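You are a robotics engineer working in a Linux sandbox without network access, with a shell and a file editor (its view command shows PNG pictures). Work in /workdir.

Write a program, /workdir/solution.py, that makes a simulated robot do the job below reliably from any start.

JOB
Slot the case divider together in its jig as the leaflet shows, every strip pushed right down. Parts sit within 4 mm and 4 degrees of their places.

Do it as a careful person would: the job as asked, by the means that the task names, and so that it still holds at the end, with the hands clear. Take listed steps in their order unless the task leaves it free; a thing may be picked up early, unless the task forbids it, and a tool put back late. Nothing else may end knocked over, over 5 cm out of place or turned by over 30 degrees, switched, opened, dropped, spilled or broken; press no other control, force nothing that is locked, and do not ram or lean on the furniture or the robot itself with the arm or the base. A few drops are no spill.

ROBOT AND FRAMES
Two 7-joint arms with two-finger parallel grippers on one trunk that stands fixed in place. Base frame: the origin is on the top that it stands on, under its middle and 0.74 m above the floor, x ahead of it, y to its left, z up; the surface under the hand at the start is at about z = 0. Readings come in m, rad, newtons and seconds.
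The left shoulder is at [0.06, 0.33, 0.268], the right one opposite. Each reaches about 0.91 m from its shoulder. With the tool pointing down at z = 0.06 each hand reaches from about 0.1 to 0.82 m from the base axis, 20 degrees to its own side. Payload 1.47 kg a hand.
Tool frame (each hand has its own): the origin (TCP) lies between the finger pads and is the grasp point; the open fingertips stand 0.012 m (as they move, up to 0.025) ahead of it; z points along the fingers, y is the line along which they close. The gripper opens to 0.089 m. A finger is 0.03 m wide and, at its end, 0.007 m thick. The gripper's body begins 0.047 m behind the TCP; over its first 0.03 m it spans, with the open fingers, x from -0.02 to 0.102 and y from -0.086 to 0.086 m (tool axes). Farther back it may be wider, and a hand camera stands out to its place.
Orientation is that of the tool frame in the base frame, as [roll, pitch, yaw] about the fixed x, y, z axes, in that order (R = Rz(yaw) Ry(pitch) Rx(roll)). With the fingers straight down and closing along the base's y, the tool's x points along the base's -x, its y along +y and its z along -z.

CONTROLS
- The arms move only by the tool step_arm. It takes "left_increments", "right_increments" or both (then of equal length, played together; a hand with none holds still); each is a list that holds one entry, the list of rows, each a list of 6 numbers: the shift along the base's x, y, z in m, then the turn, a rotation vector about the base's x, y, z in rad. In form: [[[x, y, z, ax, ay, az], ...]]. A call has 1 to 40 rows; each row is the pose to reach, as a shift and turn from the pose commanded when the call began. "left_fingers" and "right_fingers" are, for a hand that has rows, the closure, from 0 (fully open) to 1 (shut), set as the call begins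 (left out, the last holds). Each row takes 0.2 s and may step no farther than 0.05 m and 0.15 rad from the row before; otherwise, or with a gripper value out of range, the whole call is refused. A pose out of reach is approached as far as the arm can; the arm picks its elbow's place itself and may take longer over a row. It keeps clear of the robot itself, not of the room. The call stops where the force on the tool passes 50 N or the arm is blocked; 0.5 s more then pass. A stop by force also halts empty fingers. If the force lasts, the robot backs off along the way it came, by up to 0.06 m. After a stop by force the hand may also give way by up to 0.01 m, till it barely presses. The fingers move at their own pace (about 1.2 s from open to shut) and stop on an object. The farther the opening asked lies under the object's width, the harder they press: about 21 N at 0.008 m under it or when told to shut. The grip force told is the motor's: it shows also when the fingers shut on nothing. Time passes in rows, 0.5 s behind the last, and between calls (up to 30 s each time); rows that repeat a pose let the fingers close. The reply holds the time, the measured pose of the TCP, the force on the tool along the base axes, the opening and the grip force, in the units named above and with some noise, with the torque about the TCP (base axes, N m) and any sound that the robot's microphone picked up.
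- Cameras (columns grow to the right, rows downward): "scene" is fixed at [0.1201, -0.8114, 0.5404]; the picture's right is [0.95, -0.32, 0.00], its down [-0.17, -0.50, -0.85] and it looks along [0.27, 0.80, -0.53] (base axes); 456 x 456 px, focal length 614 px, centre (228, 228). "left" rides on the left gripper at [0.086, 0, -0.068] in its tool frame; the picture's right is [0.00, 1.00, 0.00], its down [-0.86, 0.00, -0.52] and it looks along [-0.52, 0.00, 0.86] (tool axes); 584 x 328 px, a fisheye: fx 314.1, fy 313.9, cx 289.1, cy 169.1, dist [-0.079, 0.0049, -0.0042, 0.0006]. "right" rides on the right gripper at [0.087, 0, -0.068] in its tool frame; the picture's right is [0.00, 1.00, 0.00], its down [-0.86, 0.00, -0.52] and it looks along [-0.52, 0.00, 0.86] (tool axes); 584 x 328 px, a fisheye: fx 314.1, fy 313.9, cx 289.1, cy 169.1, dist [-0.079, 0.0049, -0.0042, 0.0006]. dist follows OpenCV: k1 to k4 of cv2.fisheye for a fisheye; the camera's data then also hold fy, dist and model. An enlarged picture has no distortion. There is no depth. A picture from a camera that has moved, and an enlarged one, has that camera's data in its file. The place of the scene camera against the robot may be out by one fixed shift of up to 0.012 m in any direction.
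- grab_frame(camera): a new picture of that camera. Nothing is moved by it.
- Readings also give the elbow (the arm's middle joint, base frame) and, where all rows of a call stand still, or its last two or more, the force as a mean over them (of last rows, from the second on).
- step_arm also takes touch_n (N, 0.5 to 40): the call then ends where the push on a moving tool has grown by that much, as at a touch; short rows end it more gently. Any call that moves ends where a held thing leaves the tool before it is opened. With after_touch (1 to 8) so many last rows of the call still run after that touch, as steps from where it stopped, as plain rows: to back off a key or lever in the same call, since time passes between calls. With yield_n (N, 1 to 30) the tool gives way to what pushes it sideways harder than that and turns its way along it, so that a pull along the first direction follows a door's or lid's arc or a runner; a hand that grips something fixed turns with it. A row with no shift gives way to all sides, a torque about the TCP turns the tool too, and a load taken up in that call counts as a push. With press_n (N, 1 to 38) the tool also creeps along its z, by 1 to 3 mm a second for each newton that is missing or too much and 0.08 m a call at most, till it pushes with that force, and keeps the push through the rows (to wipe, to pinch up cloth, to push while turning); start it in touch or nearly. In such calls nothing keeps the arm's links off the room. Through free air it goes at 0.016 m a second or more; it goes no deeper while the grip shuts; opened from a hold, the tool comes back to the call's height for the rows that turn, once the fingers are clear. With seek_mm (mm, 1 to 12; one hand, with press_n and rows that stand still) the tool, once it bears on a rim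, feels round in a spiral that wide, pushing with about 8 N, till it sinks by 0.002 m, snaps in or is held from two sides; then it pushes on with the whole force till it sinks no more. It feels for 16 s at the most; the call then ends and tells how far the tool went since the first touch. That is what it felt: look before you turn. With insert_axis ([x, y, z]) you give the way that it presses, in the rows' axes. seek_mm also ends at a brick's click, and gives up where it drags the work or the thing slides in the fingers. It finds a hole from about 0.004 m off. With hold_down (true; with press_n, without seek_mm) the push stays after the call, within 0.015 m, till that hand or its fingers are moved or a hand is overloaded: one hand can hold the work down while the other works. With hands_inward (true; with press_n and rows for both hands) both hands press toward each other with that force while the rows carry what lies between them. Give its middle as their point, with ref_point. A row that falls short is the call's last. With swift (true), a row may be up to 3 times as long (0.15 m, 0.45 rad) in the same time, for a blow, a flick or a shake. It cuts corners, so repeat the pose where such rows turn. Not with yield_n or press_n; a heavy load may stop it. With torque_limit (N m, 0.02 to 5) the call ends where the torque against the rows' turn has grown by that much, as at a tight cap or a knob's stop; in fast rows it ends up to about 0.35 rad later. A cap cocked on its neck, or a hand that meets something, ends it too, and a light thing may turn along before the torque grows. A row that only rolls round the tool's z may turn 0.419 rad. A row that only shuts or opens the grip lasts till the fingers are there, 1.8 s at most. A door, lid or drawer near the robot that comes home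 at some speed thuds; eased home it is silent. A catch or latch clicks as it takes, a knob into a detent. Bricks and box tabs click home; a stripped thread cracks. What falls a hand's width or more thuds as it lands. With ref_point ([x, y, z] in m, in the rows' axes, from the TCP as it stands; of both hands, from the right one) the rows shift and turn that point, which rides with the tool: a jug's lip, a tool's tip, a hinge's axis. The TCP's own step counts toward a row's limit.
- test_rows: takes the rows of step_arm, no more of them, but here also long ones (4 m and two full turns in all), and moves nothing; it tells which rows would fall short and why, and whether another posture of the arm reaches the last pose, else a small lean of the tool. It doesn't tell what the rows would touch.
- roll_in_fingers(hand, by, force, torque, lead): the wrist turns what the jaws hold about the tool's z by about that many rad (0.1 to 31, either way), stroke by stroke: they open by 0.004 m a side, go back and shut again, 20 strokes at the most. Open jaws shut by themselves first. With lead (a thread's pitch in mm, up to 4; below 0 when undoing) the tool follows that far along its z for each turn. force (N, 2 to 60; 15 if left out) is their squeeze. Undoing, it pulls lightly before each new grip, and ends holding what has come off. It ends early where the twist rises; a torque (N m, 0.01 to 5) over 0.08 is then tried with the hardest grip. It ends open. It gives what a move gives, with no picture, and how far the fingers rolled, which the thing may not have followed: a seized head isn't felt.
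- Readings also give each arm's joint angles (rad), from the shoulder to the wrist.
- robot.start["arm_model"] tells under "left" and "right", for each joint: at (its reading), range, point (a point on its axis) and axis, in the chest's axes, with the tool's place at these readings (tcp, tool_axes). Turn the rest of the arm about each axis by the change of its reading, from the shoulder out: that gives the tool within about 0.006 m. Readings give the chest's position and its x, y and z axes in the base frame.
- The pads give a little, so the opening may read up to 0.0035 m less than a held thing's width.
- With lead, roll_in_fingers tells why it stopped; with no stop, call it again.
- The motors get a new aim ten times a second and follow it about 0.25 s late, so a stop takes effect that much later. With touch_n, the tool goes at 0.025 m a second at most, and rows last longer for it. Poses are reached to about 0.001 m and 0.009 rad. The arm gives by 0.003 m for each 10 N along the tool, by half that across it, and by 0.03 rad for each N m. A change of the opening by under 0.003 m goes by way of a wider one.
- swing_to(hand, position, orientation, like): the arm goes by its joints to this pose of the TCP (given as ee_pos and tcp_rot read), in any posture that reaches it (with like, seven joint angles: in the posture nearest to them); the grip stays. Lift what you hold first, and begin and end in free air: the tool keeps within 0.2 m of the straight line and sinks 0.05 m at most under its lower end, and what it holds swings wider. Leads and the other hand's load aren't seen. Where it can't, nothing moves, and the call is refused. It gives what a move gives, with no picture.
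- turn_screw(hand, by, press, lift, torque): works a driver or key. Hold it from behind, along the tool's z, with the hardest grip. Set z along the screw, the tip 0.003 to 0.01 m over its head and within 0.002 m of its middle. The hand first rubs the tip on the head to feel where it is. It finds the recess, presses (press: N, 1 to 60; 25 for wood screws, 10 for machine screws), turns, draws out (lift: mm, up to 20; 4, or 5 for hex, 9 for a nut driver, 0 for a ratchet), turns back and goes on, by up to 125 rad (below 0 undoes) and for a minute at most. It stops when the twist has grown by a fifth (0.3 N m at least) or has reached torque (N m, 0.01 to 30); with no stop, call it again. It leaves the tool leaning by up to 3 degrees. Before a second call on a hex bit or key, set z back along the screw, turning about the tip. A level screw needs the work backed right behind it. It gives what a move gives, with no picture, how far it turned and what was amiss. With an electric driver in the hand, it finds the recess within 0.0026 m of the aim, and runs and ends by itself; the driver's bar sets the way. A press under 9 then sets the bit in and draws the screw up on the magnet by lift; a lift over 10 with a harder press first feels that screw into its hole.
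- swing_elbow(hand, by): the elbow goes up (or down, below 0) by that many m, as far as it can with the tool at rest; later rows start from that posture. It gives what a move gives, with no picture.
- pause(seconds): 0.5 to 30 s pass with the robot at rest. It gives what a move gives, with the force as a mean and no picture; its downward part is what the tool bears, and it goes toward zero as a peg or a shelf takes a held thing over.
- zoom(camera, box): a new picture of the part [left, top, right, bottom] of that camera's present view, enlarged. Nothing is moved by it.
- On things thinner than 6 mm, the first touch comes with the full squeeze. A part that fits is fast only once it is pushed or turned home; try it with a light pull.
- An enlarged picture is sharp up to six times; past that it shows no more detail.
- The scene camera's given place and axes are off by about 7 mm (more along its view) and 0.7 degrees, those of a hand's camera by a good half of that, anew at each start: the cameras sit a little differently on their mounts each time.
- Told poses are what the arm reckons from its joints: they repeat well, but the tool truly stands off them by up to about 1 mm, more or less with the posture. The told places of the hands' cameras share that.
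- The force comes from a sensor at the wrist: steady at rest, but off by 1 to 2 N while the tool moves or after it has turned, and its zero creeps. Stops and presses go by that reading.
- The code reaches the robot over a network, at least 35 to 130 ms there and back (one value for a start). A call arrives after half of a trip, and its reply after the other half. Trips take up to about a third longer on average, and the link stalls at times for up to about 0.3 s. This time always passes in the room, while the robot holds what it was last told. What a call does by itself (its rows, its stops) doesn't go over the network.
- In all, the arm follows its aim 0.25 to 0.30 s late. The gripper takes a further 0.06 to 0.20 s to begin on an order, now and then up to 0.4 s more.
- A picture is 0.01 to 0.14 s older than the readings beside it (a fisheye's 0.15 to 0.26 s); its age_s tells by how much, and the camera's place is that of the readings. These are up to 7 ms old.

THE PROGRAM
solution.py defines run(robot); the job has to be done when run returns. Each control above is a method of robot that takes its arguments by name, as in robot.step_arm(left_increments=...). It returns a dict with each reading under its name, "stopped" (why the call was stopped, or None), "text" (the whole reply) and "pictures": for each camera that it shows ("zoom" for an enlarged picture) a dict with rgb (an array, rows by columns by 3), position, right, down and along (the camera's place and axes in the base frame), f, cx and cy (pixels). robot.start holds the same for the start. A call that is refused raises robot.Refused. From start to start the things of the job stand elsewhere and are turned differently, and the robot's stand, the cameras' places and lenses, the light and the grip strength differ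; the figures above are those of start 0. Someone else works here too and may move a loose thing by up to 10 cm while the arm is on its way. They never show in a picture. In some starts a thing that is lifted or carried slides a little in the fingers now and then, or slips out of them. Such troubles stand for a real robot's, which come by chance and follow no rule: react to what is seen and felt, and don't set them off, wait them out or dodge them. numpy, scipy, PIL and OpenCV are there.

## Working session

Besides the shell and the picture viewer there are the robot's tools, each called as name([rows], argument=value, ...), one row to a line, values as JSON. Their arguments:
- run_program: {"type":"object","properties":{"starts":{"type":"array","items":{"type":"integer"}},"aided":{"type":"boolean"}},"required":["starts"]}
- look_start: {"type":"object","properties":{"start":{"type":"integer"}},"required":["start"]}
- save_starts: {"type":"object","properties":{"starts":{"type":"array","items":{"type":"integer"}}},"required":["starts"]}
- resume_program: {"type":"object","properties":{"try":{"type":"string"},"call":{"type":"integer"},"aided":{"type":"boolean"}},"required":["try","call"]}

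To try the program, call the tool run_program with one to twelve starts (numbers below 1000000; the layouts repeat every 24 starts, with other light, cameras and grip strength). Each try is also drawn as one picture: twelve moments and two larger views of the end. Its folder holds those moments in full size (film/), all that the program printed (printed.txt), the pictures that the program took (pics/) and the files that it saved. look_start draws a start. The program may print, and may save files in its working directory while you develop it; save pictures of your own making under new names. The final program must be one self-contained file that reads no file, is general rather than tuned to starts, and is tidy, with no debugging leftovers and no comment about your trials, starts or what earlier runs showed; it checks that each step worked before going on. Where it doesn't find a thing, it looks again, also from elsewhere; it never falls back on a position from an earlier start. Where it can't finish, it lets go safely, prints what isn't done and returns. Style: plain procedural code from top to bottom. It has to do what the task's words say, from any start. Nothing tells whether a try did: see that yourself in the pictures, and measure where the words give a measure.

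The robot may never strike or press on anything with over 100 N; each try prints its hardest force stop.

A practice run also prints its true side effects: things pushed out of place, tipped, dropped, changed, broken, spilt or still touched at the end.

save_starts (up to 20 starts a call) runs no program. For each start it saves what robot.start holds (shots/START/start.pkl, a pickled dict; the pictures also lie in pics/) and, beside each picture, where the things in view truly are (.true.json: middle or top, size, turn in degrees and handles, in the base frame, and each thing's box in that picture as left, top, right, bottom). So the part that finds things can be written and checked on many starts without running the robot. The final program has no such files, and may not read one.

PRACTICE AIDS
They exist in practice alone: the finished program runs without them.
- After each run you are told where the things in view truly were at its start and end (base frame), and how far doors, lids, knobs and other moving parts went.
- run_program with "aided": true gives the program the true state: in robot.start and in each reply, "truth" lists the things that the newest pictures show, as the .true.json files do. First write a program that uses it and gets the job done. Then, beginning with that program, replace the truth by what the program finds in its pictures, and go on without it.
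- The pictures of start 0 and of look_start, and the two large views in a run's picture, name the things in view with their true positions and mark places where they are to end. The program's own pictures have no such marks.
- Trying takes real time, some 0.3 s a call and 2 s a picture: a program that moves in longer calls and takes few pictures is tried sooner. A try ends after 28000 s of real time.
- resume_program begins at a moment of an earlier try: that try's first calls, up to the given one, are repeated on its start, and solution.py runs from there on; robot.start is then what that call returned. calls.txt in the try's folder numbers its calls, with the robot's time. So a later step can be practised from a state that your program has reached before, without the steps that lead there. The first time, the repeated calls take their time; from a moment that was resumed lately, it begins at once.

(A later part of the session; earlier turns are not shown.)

```bash
cd /workdir && cat src/m_main.py src/x_run.py
```

```text
# ---------------------------------------------------------------- taking a strip from its stand

def over_jig(cell, hand, pose):
    x, y, _ = carry(inverse(cell["jig"][hand]), pose[:3, 3])
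    return abs(x) < BOARD_X and abs(y) < BOARD_Y


def look_down(cell, hand, middle, radius):
    swing(cell, hand, viewpoint(cell, hand, middle, 0.33, 0.0, 0.25))
    set_fingers(cell, hand, FULL_GAP)
    return look(cell, hand, ring(middle, radius))


def survey(cell, kind):
    """Looks for upright strips on the hand's side of the jig, from several places. The nearest comes first."""
    hand = kind["hand"]
    spots = ((0.02, 0.31), (0.12, 0.29), (-0.08, 0.29), (0.08, 0.45), (-0.06, 0.45))
    middles = [pose[:3, 3] for pose in cell["stock"][kind["name"]][:1]]
    middles += [carry(cell["jig"][hand], [x, SIDE[hand] * y, TOP_Z]) for x, y in spots]
    for _ in range(9):
        middle = middles.pop(0)
        found = spot_standing(look_down(cell, hand, middle, 0.2), middle, kind)
        found = sorted([pose for pose in found if not over_jig(cell, hand, pose)], key=lambda p: SIDE[hand] * p[1, 3])
        print('SURVEY', [(p[:2, 3], round(float(np.degrees(heading(p))), 1)) for p in found])  #DBG
        if found and np.linalg.norm(found[0][:3, 3] - middle) > 0.03:
            middles.insert(0, found[0][:3, 3])
        elif found or not middles:
            break
    cell["stock"][kind["name"]] = found
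    if found:
        cell["last_seen"] = centre(found[0])
        cell["stand"][kind["name"]] = stand_solid(found[0], kind, sum(done is kind for done, _ in cell["placed"]))
    return found


def holding(cell):
    """Whether the fingers still stand as far apart as the strip between them demands."""
    hold = cell["hold"]
    return bool(hold) and abs(gap(cell, hold["hand"]) - hold["width"]) < 0.0015 + 0.08 * hold["width"]


def held(cell):
    return tool(cell, cell["hold"]["hand"]) @ cell["hold"]["pose"]


def lowest_point(cell):
    return carry(held(cell), face_points(cell["hold"]["kind"], HEIGHT))[:, 2].min()


def top_grip(at):
    """The tool's pose in the frame of a strip that it pinches by the top edge."""
    return frame(DOWN, [at, 0.0, -GRIP_DEPTH])


def take(cell, kind, strip):
    """Grips an upright strip by its top edge, if it is still there. Tells whether the hand has it."""
    hand, at = kind["hand"], kind["grip_at"]
    grip = strip @ top_grip(at)
    travel(cell, {hand: raised(grip, 0.05)}, 0.03, opening=PINCH_GAP, rest=1)
    view = look(cell, hand, carry(strip, [[at - 0.02, 0, 0], [at + 0.085, 0, 0]]))
    seen, share = trace_line(view, strip, at - 0.01, at + 0.076, 0.006)
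    print('TAKE', share, span(strip, seen)); truth(cell, kind, strip)  #DBG
    if share > 0.5 and close(seen, strip, 0.005, 0.05) and move(cell, {hand: grip}, 0.01, rest=1, touch_n=6):
        set_fingers(cell, hand, 0.0)
        cell["hold"] = {"hand": hand, "kind": kind, "pose": inverse(top_grip(at)), "width": THICK, "ready": True}
        if not holding(cell):
            let_go(cell)
    return holding(cell)


def let_go(cell):
    hold = cell["hold"]
    cell["last_seen"], cell["hold"] = centre(held(cell)), None
    set_fingers(cell, hold["hand"], hold["width"] + 0.017)


def set_down(cell):
    """Empties the hand. A strip that it still holds is first lowered until it touches."""
    if holding(cell):
        hand = cell["hold"]["hand"]
        move(cell, {hand: raised(cell["aim"][hand], -lowest_point(cell))}, 0.01, touch_n=3)
    if cell["hold"]:
        let_go(cell)


def fetch(cell, kind):
    """Finds the next strip of a kind in its stand and grips it."""
    for _ in range(5):
        stock = survey(cell, kind)
        if not stock or take(cell, kind, stock[0]):
            del stock[:1]
            return


# ---------------------------------------------------------------- carrying a strip

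def steer(cell, strip, other=None, step=0.03, **options):
    """Takes the held strip through free air to a pose, and the other hand to its own."""
    hold = cell["hold"]
    goals = {hold["hand"]: strip @ inverse(hold["pose"])}
    if other is not None:
        goals[OTHER[hold["hand"]]] = other
    return travel(cell, goals, step, **options) and holding(cell)


def lane(cell):
    return max(cell["jig"]["left"][0, 3], cell["shoulder"]["left"][0] + 0.26)


def lift(cell):
    """Lifts the held strip over everything on the table, and draws it into the lane between robot and leaflet."""
    hand = cell["hold"]["hand"]
    strip = raised(held(cell), max(0.0, BOARD_Z + CARRY_LIFT - lowest_point(cell)))
    back = max(lane(cell) - centre(strip)[0], cell["shoulder"][hand][0] + 0.16 - backed(tool(cell, hand), 0.2)[0, 3])
    return steer(cell, strip, step=0.025) and (back > -0.02 or steer(cell, shifted(strip, [back, 0.0, 0.0])))


def aloft(cell, rotation):
    """A strip's pose high between the arms, where it is free to turn any way."""
    return frame(rotation, [lane(cell), 0.0, 0.26]) @ nudge([0, 0, HEIGHT / 2, 0, 0, 0])


def turn_high(cell, strip):
    """Takes the held strip up and across to a pose, and only then turns it."""
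    across = (centre(strip) - centre(held(cell))) * [0, 1, 1]
    return steer(cell, shifted(held(cell), across)) and steer(cell, strip, rest=1)


def measure_hold(cell):
    """Learns from the other hand's camera how the strip sits between the pads."""
    hold, strip = cell["hold"], held(cell)
    kind, hand = hold["kind"], hold["hand"]
    view = look(cell, OTHER[hand], ring(centre(strip), kind["half"] + 0.03))
    strip, = leading(spot_face([view], strip, kind, 0.04, np.arange(-0.6, 0.6, 0.015)), 1)
    strip, share = fit_face([view], strip, kind, [0.01, 1e-5, 0.01, 1e-4, 0.1, 1e-4])
    print('MEASURE', share, span(hold["pose"], inverse(tool(cell, hand)) @ strip)); truth(cell, kind, strip)  #DBG
    if share > 0.45:
        hold["pose"] = inverse(tool(cell, hand)) @ strip
    return share > 0.45


def waiting(hand):
    return frame(yawed(SIDE[hand] * np.pi / 2) @ DOWN, [0.34, 0.37 * SIDE[hand], 0.34])


def stand_by(cell, hand):
    if not close(tool(cell, hand), waiting(hand), 0.06, 0.1):
        go_high(cell, hand, waiting(hand))
        set_fingers(cell, hand, FULL_GAP)


def bring(cell, place):
    """Carries the held strip over its place. On the way it is measured, then turned over the jig's middle."""
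    jig, other = cell["jig"][cell["hold"]["hand"]], OTHER[cell["hold"]["hand"]]
    over = raised(place, CARRY_LIFT)
    shown = frame(jig[:3, :3], [jig[0, 3], over[1, 3], over[2, 3]])
    if not (lift(cell) and (close(held(cell), shown, 1, 0.7) or turn_high(cell, aloft(cell, np.eye(3))))):
        return False
    stand_by(cell, other)
    for tilt in (1.0, 0.8, 1.15):
        watch = viewpoint(cell, other, centre(shown), 0.35, heading(jig) + SIDE[other] * np.pi / 2, tilt)
        if not steer(cell, shown, watch, rest=1):
            return False
        if measure_hold(cell):
            turned = frame(over[:3, :3], shown[:3, 3])
            return steer(cell, turned, waiting(other)) and (close(turned, over, 0.003, 1) or steer(cell, over))
    return False


# ---------------------------------------------------------------- slotting a strip in

def push_home(cell, place):
    """Lowers the strip by stages, giving way to what it feels. Tells whether it is in far enough to be let go."""
    kind, hand = cell["hold"]["kind"], cell["hold"]["hand"]
    home = place @ inverse(cell["hold"]["pose"])
    first, *stages = (0.045, 0.0235, 0.018, 0.004) if kind is LONG else (0.09, 0.068, 0.036, 0.004)
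    if not (move(cell, {hand: raised(home, first)}, 0.01, rest=3, touch_n=6) and holding(cell)):
        return False
    free, corrections = wrench(cell, hand), 0
    while stages:
        arrived = move(cell, {hand: raised(home, stages[0])}, 0.005, rest=2, touch_n=8)
        load = wrench(cell, hand) - free
        tipping = load[3:] @ place[:3, 1] - load[2] * (inverse(place) @ home)[0, 3]
        if not (arrived and holding(cell)) or load[2] > 4 or corrections > 4:
            return holding(cell) and len(stages) == 1
        if kind is LONG and abs(tipping) > 0.17:
            home, corrections = shifted(home, 0.0009 * np.sign(tipping) * place[:3, 0]), corrections + 1
        elif np.hypot(load[0], load[1]) > 2.5:
            home, corrections = shifted(home, np.r_[load[:2], 0.0] * 0.00015), corrections + 1
        else:
            stages.pop(0)
    move(cell, {hand: raised(home, -0.003)}, 0.002, touch_n=4)
    print('HOME', corrections, tool(cell, hand)[2, 3] - home[2, 3], (home - place @ inverse(cell["hold"]["pose"]))[:2, 3])  #DBG
    return True


def press_down(cell, hand, kind, place):
    """Presses the strip down near both ends with shut fingers. Tells whether it is felt at its proper height."""
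    heights = []
    rise(cell, hand, TOP_Z + TIP + 0.04)
    for side in (1, -1):
        spot = place @ frame(DOWN, [side * (kind["half"] - 0.03), 0.0, TIP])
        travel(cell, {hand: raised(spot, 0.04)}, opening=0.0, rest=1)
        if move(cell, {hand: raised(spot, 0.004)}, 0.01, touch_n=8):
            move(cell, {hand: raised(spot, -0.006)}, 0.002, touch_n=8)
        heights.append(tool(cell, hand)[2, 3] - spot[2, 3])
        travel(cell, {hand: raised(spot, 0.04)}, 0.02)
    print('PRESS', np.array(heights))  #DBG
    return np.abs(heights).max() < 0.002


def slot_in(cell, spot):
    """Puts the held strip in its place and tells whether it is seated. The hand ends empty either way."""
    kind, hand = cell["hold"]["kind"], cell["hold"]["hand"]
    place = place_for(cell, hand, spot)
    for _ in range(4):
        if holding(cell) and bring(cell, place) and push_home(cell, place):
            let_go(cell)
            return press_down(cell, hand, kind, place)
    set_down(cell)
    return False


# ---------------------------------------------------------------- the job

STEPS = ([(LONG, frame(yawed(-np.pi / 2), [x, 0.0, TOP_Z])) for x in reversed(SHORT["slots"])]
         + [(SHORT, frame(np.eye(3), [0.0, y, TOP_Z])) for y in reversed(LONG["slots"])])


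def press_again(cell, kind, spot):
    hand = kind["hand"]
    for each in (OTHER[hand], hand):
        stand_by(cell, each)
    return press_down(cell, hand, kind, place_for(cell, hand, spot))


def settle(cell, kind, spot):
    """Presses home a strip that is nearly in its place. If it stays high, the others are pressed down first."""
    if press_again(cell, kind, spot):
        return True
    for step in cell["placed"]:
        press_again(cell, *step)
    return press_again(cell, kind, spot)


def install(cell, kind, spot):
    """Puts one strip in its place, picking it up again if it slips away."""
    stand_by(cell, OTHER[kind["hand"]])
    fetch(cell, kind)
    for _ in range(10):
        if not cell["hold"]:
            strip = find_loose(cell, kind)
            off = np.linalg.norm(centre(strip) - centre(cell["jig"]["left"] @ spot))
            if off < 0.012 and (kind is SHORT or strip[2, 2] > 0.99) and settle(cell, kind, spot):
                return
            pick_up(cell, choose_grip(cell, kind, strip, spot))
        for _ in range(3):
            if holding(cell) and not cell["hold"]["ready"]:
                hand_over(cell)
        if holding(cell) and cell["hold"]["ready"] and slot_in(cell, spot):
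            return
        set_down(cell)
    raise Unfinished(f"a {kind['name']} strip does not go into its place")


def inspect(cell):
    """Looks aslant at the finished divider, and feels again for any strip that does not show in its place."""
    def shows(view, kind, spot):
        seen, share = trace_line(view, jig @ spot, -kind["half"], kind["half"], 0.008)
        print('INSPECT', round(share, 2), span(jig @ spot, seen))  #DBG
        return share > 0.4 and close(seen, jig @ spot, 0.002, 0.02)

    jig = cell["jig"]["right"]
    middle = carry(jig, [0.0, 0.0, TOP_Z])
    stand_by(cell, "left")
    swing(cell, "right", viewpoint(cell, "right", middle, 0.33, heading(jig) + np.pi / 4, 0.6))
    set_fingers(cell, "right", FULL_GAP)
    view = look(cell, "right", ring(middle, 0.17))
    for kind, spot in STEPS:
        if not (shows(view, kind, spot) or press_again(cell, kind, spot)):
            raise Unfinished(f"a {kind['name']} strip has come out of its place")


def run(robot):
    cell = new_cell(robot)
    try:
        take_posture(cell)
        measure_jig(cell, "right")
        survey(cell, SHORT)
        stand_by(cell, "right")
        measure_jig(cell, "left")
        for kind, spot in STEPS:
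            install(cell, kind, spot)
            cell["placed"].append((kind, spot))
        inspect(cell)
        print("Done: all strips are slotted in and pressed down.")
    except (Unfinished, robot.Refused) as trouble:
        print(f"Not done, with {len(cell['placed'])} of {len(STEPS)} strips put in: {trouble}")
        set_down(cell)
    for hand in SIDE:
        rise(cell, hand, SWING_Z)
    travel(cell, {hand: parked(hand) for hand in SIDE})
```

```bash
cd /workdir && cat src/r_recover.py src/d_room.py
```

```text
# ---------------------------------------------------------------- picking up a strip that has slipped away

def look_around(cell, hand, middle):
    """Views of a place from five sides, with the other hand out of the way."""
    go_high(cell, OTHER[hand], parked(OTHER[hand], 0.5))
    rise(cell, hand, SWING_Z)
    set_fingers(cell, hand, FULL_GAP)
    views = []
    for yaw, tilt in ((0.0, -0.1), (1.5, 0.6), (0.6, 0.5), (-0.4, 0.5), (-1.3, 0.5), (-2.0, 0.4), (2.0, 0.4)):
        if len(views) < 5 and swing(cell, hand, viewpoint(cell, hand, middle, 0.42, SIDE[hand] * yaw, tilt)):
            views.append(look(cell, hand, ring(middle, 0.22)))
    for kind, view in product((LONG, SHORT), views[:1]):
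        stock = cell["stock"][kind["name"]]
        traced = [trace_line(view, pose, -kind["half"], kind["half"], 0.008) for pose in stock]
        stock[:] = [seen if share > 0.4 else pose for pose, (seen, share) in zip(stock, traced)]
    return views


def find_loose(cell, kind):
    """Finds a stray strip, looking first where one was last and then at the rest of the table."""
    spots = ((0.0, 0.0), (0.03, 0.24), (0.03, -0.24), (0.05, 0.42), (0.05, -0.42))
    places = [carry(cell["jig"]["left"], [x, y, 0.0]) for x, y in spots]
    if cell["last_seen"] is not None:
        places = sorted([cell["last_seen"], *places], key=lambda place: np.linalg.norm(place - cell["last_seen"]))
    dump(cell, kind, places[0])  #DBG
    for _ in range(9):
        middle = np.r_[places.pop(0)[:2], HEIGHT / 2]
        hand = "left" if middle[1] > 0 else "right"
        views = look_around(cell, hand, middle)
        score, strip = spot_loose(views, middle, kind, known_solids(cell, hand)) if len(views) > 1 else (0.0, None)
        print('LOOSE', kind["name"], middle, len(views), round(score, 2), *([] if strip is None else (centre(strip), strip[:3, 0].round(2), strip[:3, 2].round(2), truth(cell, kind, strip))))  #DBG
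        if score > 0.23 and np.linalg.norm((centre(strip) - middle)[:2]) > 0.08:
            places.insert(0, centre(strip))
        elif score > 0.28:
            cell["last_seen"] = centre(strip)
            return strip
        elif not places:
            break
    raise Unfinished(f"a {kind['name']} strip was not found")


def pinches(kind, hand, strip):
    """Ways to pinch either long edge. The pads may close at a slant to the face; that turns the strip to them."""
    half = kind["half"]
    places = np.r_[np.arange(0.03 - half, half - 0.02, 0.03), half - 0.008, 0.008 - half, half + 0.002, -0.002 - half]
    for roll, at, pitch, slant, overlap in product((0.0, np.pi), places, 0.45 * np.arange(-2, 3),
                                                   0.3 * np.arange(-3, 4), (TIP + GRIP_DEPTH, 0.018)):
        pads = nudge([at, 0, -HEIGHT / 2, roll, 0, 0]) @ nudge([0, 0, (HEIGHT - overlap) / 2, 0, 0, 0])
        tool_pose = nudge([0, 0, 0, 0, pitch, 0]) @ frame(DOWN, [0.0, 0.0, TIP - overlap / 2])
        depth = overlap * np.cos(pitch) + 0.032 * np.sin(abs(pitch))
        yield {"grip": pads @ nudge([0, 0, 0, slant, 0, 0]) @ tool_pose, "pose": inverse(pads @ tool_pose),
               "width": THICK, "opening": 0.018 + depth * np.tan(abs(slant)),
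               "ready": not roll and not pitch and abs(at) < half,
               "cost": (5 * abs(at) + (abs(at) > half) + abs(pitch) + 1.5 * slant ** 2 + 3 * slant ** 4
                        + 0.5 * (overlap < 0.02))}


def spans(kind, hand, strip):
    """Ways to take a strip across both long edges, with its top edge toward the other hand."""
    for at in np.arange(0.03 - kind["half"], kind["half"] - 0.02, 0.03):
        face = nudge([at, 0, -HEIGHT / 2, -SIDE[hand] * np.pi / 2, 0, 0])
        level = np.arctan2(-(strip @ face)[2, 1], (strip @ face)[2, 2])
        for slant in ([level] if abs(level) < 0.1 else [np.clip(level, -0.3, 0.3), 0.0]):
            width = HEIGHT * np.cos(slant) + THICK * abs(np.sin(slant))
            height = tip_reach(width) + THICK - HEIGHT / 2 * abs(np.sin(slant))
            grip = face @ nudge([0, 0, 0, slant, 0, 0]) @ frame(DOWN, [0.0, 0.0, height])
            yield {"grip": grip, "pose": inverse(grip), "width": width, "opening": width + 0.008, "ready": False,
                   "cost": 1.1 + 5 * abs(at) + 2 * abs(slant)}


def in_reach(cell, hand, poses):
    rows = [span(cell["aim"][hand], pose).tolist() for pose in poses]
    return "every row is in reach" in cell["robot"].test_rows(**{hand + "_increments": [rows]})["text"]


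def strain(cell, hand, pose):
    """How far a pose takes the wrist from the middle of its range."""
    *lean, twist = lean_and_twist(cell, hand, pose)
    return np.linalg.norm(lean) ** 2 + 0.15 * (twist - bearing(cell, hand, pose)) ** 2


def plan_grips(cell, kind, strip, spot):
    """The grips on a loose strip that have room, the best first. One that is to slot it in needs room there too."""
    known = solid_points(known_solids(cell, "left"))
    here, there = (np.vstack([known, solid_points([strip_solid(pose, kind)])])
                   for pose in (strip, place_for(cell, "left", spot)))
    plans = []
    for hand, pose, manner in product(SIDE, both_ways(strip), (pinches, spans)):
        for way in manner(kind, hand, pose):
            grip = pose @ way["grip"]
            room = hand_room(grip, way["opening"], here) if grip[2, 2] < -np.cos(1.15) else 0.0
            if room > 0.0015 and not any(close(grip, tried, 0.01, 0.2) for tried in cell["tried"]):
                home = place_for(cell, hand, spot) @ inverse(way["pose"])
                ready = way["ready"] and hand_room(home, 0.02, there) > 0.002
                risk = toward_leaflet(cell, hand, backed(grip, APPROACH))
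                cost = (way["cost"] + strain(cell, hand, grip) + 0.6 * (not ready) + 150 * max(0.0, 0.005 - room)
                        + 80 * risk - SIDE[hand] * backed(grip, 0.2)[1, 3])
                if risk < 0.08:
                    plans.append(dict(way, hand=hand, kind=kind, strip=pose, grip=grip, ready=ready, cost=cost))
    return sorted(plans, key=lambda plan: plan["cost"])


def choose_grip(cell, kind, strip, spot):
    """Parks the hands and gives the best grip that an arm can reach from there."""
    for hand in SIDE:
        go_high(cell, hand, parked(hand, 0.5))
    plans = plan_grips(cell, kind, strip, spot)
    for plan in plans[:80]:
        hand, before = plan["hand"], backed(plan["grip"], APPROACH)
        high = raised(before, max(0.0, SWING_Z - before[2, 3]))
        if in_reach(cell, hand, [*waypoints(cell, hand, high, 3), before, backed(plan["grip"], -0.01)]):
            print('PLAN', len(plans), [p is plan for p in plans].index(True), hand, 'cost %.2f opening %.3f' % (plan["cost"], plan["opening"]), 'local', span(frame(DOWN, [0, 0, 0]), inverse(plan["strip"]) @ plan["grip"]).round(3), 'lean', lean_and_twist(cell, hand, plan["grip"]).round(2))  #DBG
            return dict(plan, high=high, before=before)
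    raise Unfinished(f"a {kind['name']} strip lies where the fingers cannot get at it")


def pick_up(cell, plan):
    """Grips a loose strip as it lies, stopping at any touch on the way, and raises it. No failed grip is repeated."""
    hand = plan["hand"]
    cell["tried"].append(plan["grip"])
    if (travel(cell, {hand: plan["high"]}, opening=plan["opening"])
            and travel(cell, {hand: plan["before"]}, 0.01, touch_n=6)
            and move(cell, {hand: plan["grip"]}, 0.01, rest=1, touch_n=6)):
        if plan["width"] > THICK:
            if not move(cell, {hand: backed(plan["grip"], -0.014)}, 0.001, touch_n=3):
                move(cell, {hand: backed(tool(cell, hand), tip_reach(plan["width"]) - tip_reach(plan["opening"]))})
            plan["pose"] = inverse(tool(cell, hand)) @ plan["strip"]
            set_fingers(cell, hand, plan["width"] - 0.012)
        else:
            travel(cell, {hand: plan["grip"]}, opening=0.0, rest=9, yield_n=3)
        cell["hold"] = plan
    away = raised if holding(cell) else backed
    travel(cell, {hand: away(cell["aim"][hand], APPROACH)}, 0.005, rest=2, touch_n=15)
    if holding(cell):
        cell["tried"].clear()


def meeting(cell):
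    """A pose between the arms for the held strip, and the other hand's grip on it, that are easy on both wrists."""
    hold = cell["hold"]
    giver, giving, options = hold["hand"], inverse(hold["pose"]), []
    obstacle = solid_points([(giving, gripper_boxes(hold["width"] + 0.02))])
    for way, aside in product(both_ways(np.eye(4)), (0.0, PITCH, -PITCH)):
        grip = top_grip(hold["kind"]["grip_at"] + aside)
        room = clearance(obstacle, [(way @ grip, gripper_boxes(PINCH_GAP))]).min()
        across = SIDE[giver] * span(backed(way @ grip, 0.2), backed(giving, 0.2))[:3]
        level = Rotation.align_vectors([[0.0, 1.0, 0.0]], [across])[0].as_matrix()
        for roll in np.arange(0, 2 * np.pi, 0.1):
            strip = aloft(cell, turn([0.0, roll, 0.0]) @ level)
            cost = strain(cell, giver, strip @ giving) + strain(cell, OTHER[giver], strip @ way @ grip)
            options.append((cost + 3 * abs(aside) + 10 * (room < 0.005), strip, way, grip))
    return min(options, key=lambda option: option[0])[1:]


def hand_over(cell):
    """Passes a strip that is held otherwise to the other hand, which pinches its top edge."""
    hold = cell["hold"]
    giver, taker = hold["hand"], OTHER[hold["hand"]]
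    strip, way, grip = meeting(cell)
    if not (lift(cell) and turn_high(cell, strip)):
        return
    goal = held(cell) @ way @ grip
    if (travel(cell, {taker: backed(goal, 0.08)}, opening=PINCH_GAP) and holding(cell)
            and move(cell, {taker: goal}, 0.01, rest=1, touch_n=6)):
        set_fingers(cell, taker, 0.0)
        cell["hold"] = dict(hold, hand=taker, pose=inverse(grip), width=THICK, ready=True)
        if not holding(cell):
            cell["hold"] = hold
    free = OTHER[cell["hold"]["hand"]]
    print('HANDOVER', free == giver)  #DBG
    set_fingers(cell, free, hold["width"] + 0.02 if free == giver else PINCH_GAP)
    travel(cell, {free: backed(cell["aim"][free], 0.1)}, 0.01, rest=2)
    go_high(cell, free, parked(free))


# ---------------------------------------------------------------- what is known to stand on the table

def strip_solid(pose, kind):
    return pose, np.array([box([-kind["half"], -THICK / 2, -HEIGHT], [kind["half"], THICK / 2, 0.0])])


def stand_solid(strip, kind, place):
    """The stand in which an upright strip has the given place, counted from the jig's side."""
    length, width = kind["stand"], kind["count"] * STAND_PITCH / 2
    aside = SIDE[kind["hand"]] * np.sign(strip[1, 1]) * (width - (place + 0.5) * STAND_PITCH)
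    bars = [box([side * (length - STAND_BAR[0]), -width, 0.0], [side * (length - STAND_BAR[1]), width, STAND_Z])
            for side in (1, -1)]
    return (strip @ frame(np.eye(3), [0.0, aside, -TOP_Z]),
            np.array(bars + [box([-length, -width, 0.0], [length, width, BOARD_Z])]))


def known_solids(cell, hand):
    strips = [(cell["jig"][hand] @ spot, kind) for kind, spot in cell["placed"]]
    strips += [(pose, kind) for kind in (LONG, SHORT) for pose in cell["stock"][kind["name"]]]
    return [(cell["jig"][hand], JIG["boxes"]), *cell["stand"].values()] + [strip_solid(*strip) for strip in strips]


def solid_points(solids):
    """Points that fill the solids more closely than a fingertip is thick."""
    clouds = []
    for pose, boxes in solids:
        for low, high in boxes:
            axes = [np.linspace(a, b, int((b - a) / 0.008) + 2) for a, b in zip(low, high)]
            clouds.append(carry(pose, np.stack(np.meshgrid(*axes), -1).reshape(-1, 3)))
    return np.vstack(clouds)


def hand_room(pose, opening, points):
    """How much room a hand has from the points and from the table."""
    boxes = gripper_boxes(opening)
    lowest = pose[2, 3] + (boxes * pose[2, :3]).min(1).sum(1).min()
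    local = carry(inverse(pose), points)
    near = ((local > boxes.min((0, 1)) - 0.01) & (local < boxes.max((0, 1)) + 0.01)).all(1)
    return min(lowest, clearance(points[near], [(pose, boxes)]).min(initial=0.01))


def toward_leaflet(cell, hand, pose):
    """How far a hand and its wrist reach into the space where the leaflet may lean back behind the jig."""
    corners = [corner for low, high in gripper_boxes(0.0)[-2:] for corner in product(*zip(low, high))]
    x, _, z = carry(inverse(cell["jig"][hand]) @ pose, corners).T
    return max(0.0, (x - 0.7 * z).max() - BOARD_X - 0.02)


def place_for(cell, hand, spot):
    """A strip's place in the jig, the way round that suits the hand."""
    return max(both_ways(cell["jig"][hand] @ spot), key=lambda place: place[0, 0] - SIDE[hand] * place[1, 0])
```

```bash
cd /workdir && cat src/b_vision.py
```

```text
# ---------------------------------------------------------------- pictures and edges

def project(view, points):
    return pixels(view, carry(inverse(view["eye"]), points))


def colours(view, spots):
    if "smooth" not in view:
        view["smooth"] = cv2.GaussianBlur(view["rgb"].astype(np.float32), (0, 0), 0.7)
    spots = np.clip(spots, -9, 9000).astype(np.float32)
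    return np.maximum(cv2.remap(view["smooth"], spots, None, cv2.INTER_CUBIC, borderMode=cv2.BORDER_REPLICATE), 0)


def in_picture(view, spots, margin=3):
    return ((spots > margin) & (spots < np.array(view["rgb"].shape[1::-1]) - 1 - margin)).all(-1)


def warmth(rgb):
    return (rgb[..., 0] - rgb[..., 2]) / (rgb[..., 0] + rgb[..., 2] + 20)


def plane(xs, ys, z):
    x, y = np.meshgrid(xs, ys)
    return np.stack([x, y, np.full_like(x, z)], -1)


def box(a, b):
    return np.minimum(a, b), np.maximum(a, b)


def tip_reach(opening):
    """How far the fingertips stand ahead of the TCP."""
    return np.interp(opening, [0.0, 0.02, 0.05, 0.07, 0.08, FULL_GAP], [TIP, 0.0255, 0.023, 0.0191, 0.0159, 0.0126])


def gripper_boxes(opening):
    """Fingers, body and lastly the camera, each drawn out backward so that it covers the way in as well."""
    half, tip = opening / 2, tip_reach(opening)
    fingers = [box([-0.016, side * half, -0.3], [0.016, side * (half + thick), tip - behind])
               for side in (1, -1) for thick, behind in ((0.007, 0.0), (0.015, 0.011), (0.05, 0.055))]
    body = [box([-0.037, -0.054, -0.3], [0.037, 0.054, -0.047]), box([-0.058, -0.05, -0.3], [0.05, 0.05, -0.083])]
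    return np.array(fingers + body + [box([0.0, -0.025, -0.3], [0.115, 0.025, -0.06])])


def hidden(view, points, solids):
    """Which points lie behind the hands or behind the given solids, each a pose with boxes."""
    covered = np.zeros(len(points), bool)
    for pose, boxes in solids + [(pose, gripper_boxes(opening)[:-1]) for pose, opening in view["hands"]]:
        start = carry(inverse(pose), points)[:, None]
        ray = carry(inverse(pose), view["eye"][:3, 3]) - start + 1e-12
        first, second = (boxes[:, 0] + 1e-4 - start) / ray, (boxes[:, 1] - 1e-4 - start) / ray
        enter, leave = np.minimum(first, second).max(2), np.maximum(first, second).min(2)
        covered |= ((enter < leave) & (leave > 0) & (enter < 1)).any(1)
    return covered


def clearance(points, solids):
    """How far each point lies outside the nearest of the solids; below zero inside one."""
    least = np.full(np.shape(points)[:-1], 1.0)
    for pose, boxes in solids:
        local = carry(inverse(pose), points)[..., None, :]
        least = np.minimum(least, np.maximum(boxes[:, 0] - local, local - boxes[:, 1]).max(-1).min(-1))
    return least


def wire(segments, spacing):
    """Points along straight edges, and the edges' directions there."""
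    points, tangents = [], []
    for a, b in np.array(segments, float):
        length = np.linalg.norm(b - a)
        count = max(2, int(round(length / spacing)))
        points.append(a + np.outer((np.arange(count) + 0.7) / (count + 0.4), b - a))
        tangents.append(np.tile((b - a) / length, (count, 1)))
    return np.vstack(points), np.vstack(tangents)


def find_edges(view, pose, model, solids, reach, by_warmth=False):
    """Searches the picture across the model's visible edges, up to reach metres to each side."""
    points, tangents = model
    world = carry(pose, points)
    spots = project(view, world)
    along = project(view, carry(pose, points + 1e-3 * tangents)) - spots
    length = np.linalg.norm(along, axis=1) + 1e-9
    scale = view["f"] / np.maximum(carry(inverse(view["eye"]), world)[:, 2], 0.01)
    index = np.flatnonzero(in_picture(view, spots, 6) & (length > 3e-4 * scale) & ~hidden(view, world, solids))
    normals = (along[:, ::-1] * [-1, 1] / length[:, None])[index]
    if not len(index):
        return index, spots[index], normals, scale[index]
    half = int(np.ceil(2 * max(2.0, reach * np.median(scale[index])))) + 1
    offsets = np.arange(-half, half + 1) / 2
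    profile = colours(view, spots[index, None] + offsets[None, :, None] * normals[:, None])
    if by_warmth:
        slope = 300 * (warmth(profile[:, :-2]) - warmth(profile[:, 2:]))
    else:
        slope = np.linalg.norm(profile[:, 2:] - profile[:, :-2], axis=2)
    best = slope.argmax(1)
    good = (best > 0) & (best < slope.shape[1] - 1) & (slope.max(1) > 8)
    before, peak, after = (slope[good, best[good] + k] for k in (-1, 0, 1))
    shift = offsets[1:-1][best[good]] + 0.25 * (before - after) / (before - 2 * peak + after - 1e-9)
    index, normals = index[good], normals[good]
    return index, spots[index] + shift[:, None] * normals, normals, scale[index]


def edge_misses(view, pose, model, found):
    """By how many metres the model's edges miss those found in the picture."""
    index, spots, normals, scale = found
    return ((project(view, carry(pose, model[0][index])) - spots) * normals).sum(1) / scale


def solve(misses, start, spread, tolerance):
    """A robust Gauss-Newton step for values that are expected around zero, with the given spread."""
    values, spread = np.array(start, float), np.asarray(spread, float)
    here = misses(values)
    slopes = np.stack([(misses(values + 1e-6 * unit) - here) / 1e-6 for unit in np.eye(len(values))], 1)
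    change = np.zeros(len(values))
    for _ in range(12):
        weights = 1 / (tolerance ** 2 + (here + slopes @ change) ** 2)
        normal = slopes.T @ (slopes * weights[:, None]) + np.diag(spread ** -2)
        change = np.linalg.solve(normal, -slopes.T @ (weights * here) - values / spread ** 2)
    return values + change


# ---------------------------------------------------------------- the jig

def jig_model():
    corners = [[x * BOARD_X, y * BOARD_Y, BOARD_Z] for x, y in ((1, 1), (-1, 1), (-1, -1), (1, -1))]
    rim = list(zip(corners, corners[1:] + corners[:1]))
    rails, boxes = [], [box([-BOARD_X, -BOARD_Y, 0.0], corners[0])]
    for side in (1, -1):
        inner, outer, wall = side * RAIL_IN, side * RAIL_OUT, side * WALL_OUT
        rails.append(([-RAIL_X, wall, WALL_Z], [RAIL_X, wall, WALL_Z]))
        boxes.append(box([-RAIL_X, outer, BOARD_Z], [RAIL_X, wall, WALL_Z]))
        for half, z in ((GROOVE, GROOVE_Z), (GROOVE_MOUTH, RAIL_Z)):
            cuts = [-RAIL_X] + [k * PITCH + s * half for k in (-1, 0, 1) for s in (-1, 1)] + [RAIL_X]
            rails += [([x, inner, z], [x, outer, z]) for x in (cuts if z == RAIL_Z else cuts[1:-1])]
            for a, b in zip(cuts[::2], cuts[1::2]):
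                boxes.append(box([a, inner, BOARD_Z], [b, outer, z]))
                if z == RAIL_Z:
                    rails.append(([a, inner, z], [b, inner, z]))
    return {"rim": wire(rim, 0.007), "all": wire(rim + rails, 0.006), "boxes": np.array(boxes),
            "corners": np.array(corners)}


JIG = jig_model()


def spot_jig(view):
    """The rough pose of a warm board with two pale rails, or None."""
    size = 0.004
    xs, ys = np.arange(-0.33, 0.33, size), np.arange(-0.37, 0.37, size)
    x, y = np.abs(np.meshgrid(np.arange(-37, 38) * size, np.arange(-45, 46) * size))
    rails = (x < RAIL_X) & (y > RAIL_IN) & (y < WALL_OUT)
    board = (x < BOARD_X) & (y < BOARD_Y) & ~((x < RAIL_X) & (y > RAIL_IN))
    eye = view["eye"]
    middle = eye[:3, 3] - eye[:3, 2] * eye[2, 3] / eye[2, 2]
    best, pose = 0.55, None
    for yaw in np.radians(np.arange(-45, 46, 3)):
        base = frame(yawed(yaw), middle)
        low, high = (colours(view, project(view, carry(base, plane(xs, ys, z)))) for z in (BOARD_Z, RAIL_Z))
        score = (cv2.matchTemplate(warmth(low), board.astype(np.float32), cv2.TM_CCOEFF_NORMED)
                 + cv2.matchTemplate(high.min(2), rails.astype(np.float32), cv2.TM_CCOEFF_NORMED)) / 2
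        row, column = np.unravel_index(score.argmax(), score.shape)
        if score[row, column] > best:
            best, pose = score[row, column], base @ frame(np.eye(3), [xs[column + 37], ys[row + 45], 0.0])
    return pose


def fit_jig(views, rough):
    """Fits the jig's pose and the camera's error on its mount. Also gives the share of edges that agree."""
    def placed(trial):
        return rough @ nudge([trial[0], trial[1], 0, 0, 0, trial[2]])

    def corrected(trial):
        return [dict(view, eye=view["eye"] @ nudge(trial[3:])) for view in views]

    def misses(trial):
        return np.concatenate([edge_misses(view, placed(trial), JIG[name], edges)
                               for view, edges in zip(corrected(trial), found)])

    values = np.zeros(9)
    for name, reach in (("rim", 0.018), ("rim", 0.008), ("rim", 0.003), ("all", 0.0015), ("all", 0.0012)):
        solids = [(placed(values), JIG["boxes"])]
        found = [find_edges(view, placed(values), JIG[name], solids, reach, name == "rim")
                 for view in corrected(values)]
        values = solve(misses, values, [1, 1, 1] + [0.003] * 6, reach / 4)
    agreeing = (np.abs(misses(values)) < 0.0006).sum() / (len(views) * len(JIG["all"][0]))
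    return placed(values), nudge(values[3:]), agreeing


def measure_jig(cell, hand):
    """Finds the jig with one hand's camera and calibrates that camera on it."""
    side = SIDE[hand]
    for x, y, distance in ((0.36, 0.0, 0.42), (0.3, -0.12, 0.46), (0.42, 0.12, 0.46), (0.44, -0.1, 0.48)):
        target = np.array([x, y, BOARD_Z])
        travel(cell, {hand: viewpoint(cell, hand, target, distance, 0.0, 0.25)}, rest=1)
        views = [look(cell, hand, ring(target, 0.22))]
        rough = spot_jig(views[0])
        if rough is None:
            continue
        for offset, yaw, distance in ((-0.1, 0.0, 0.31), (0.0, -np.pi / 2, 0.34), (0.12, 0.0, 0.31)):
            target = carry(rough, [0.0, side * offset, 0.02])
            travel(cell, {hand: viewpoint(cell, hand, target, distance, heading(rough) + side * yaw, 0.5)}, rest=1)
            views.append(look(cell, hand, carry(rough, JIG["corners"])))
        pose, correction, agreeing = fit_jig(views, rough)
        print(hand, 'JIG', pose[:2, 3], heading(pose), correction[:3, 3], agreeing)  #DBG
        if agreeing > 0.35:
            cell["jig"][hand], cell["mount"][hand] = pose, cell["mount"][hand] @ correction
            return
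    raise Unfinished("the jig was not found")
```

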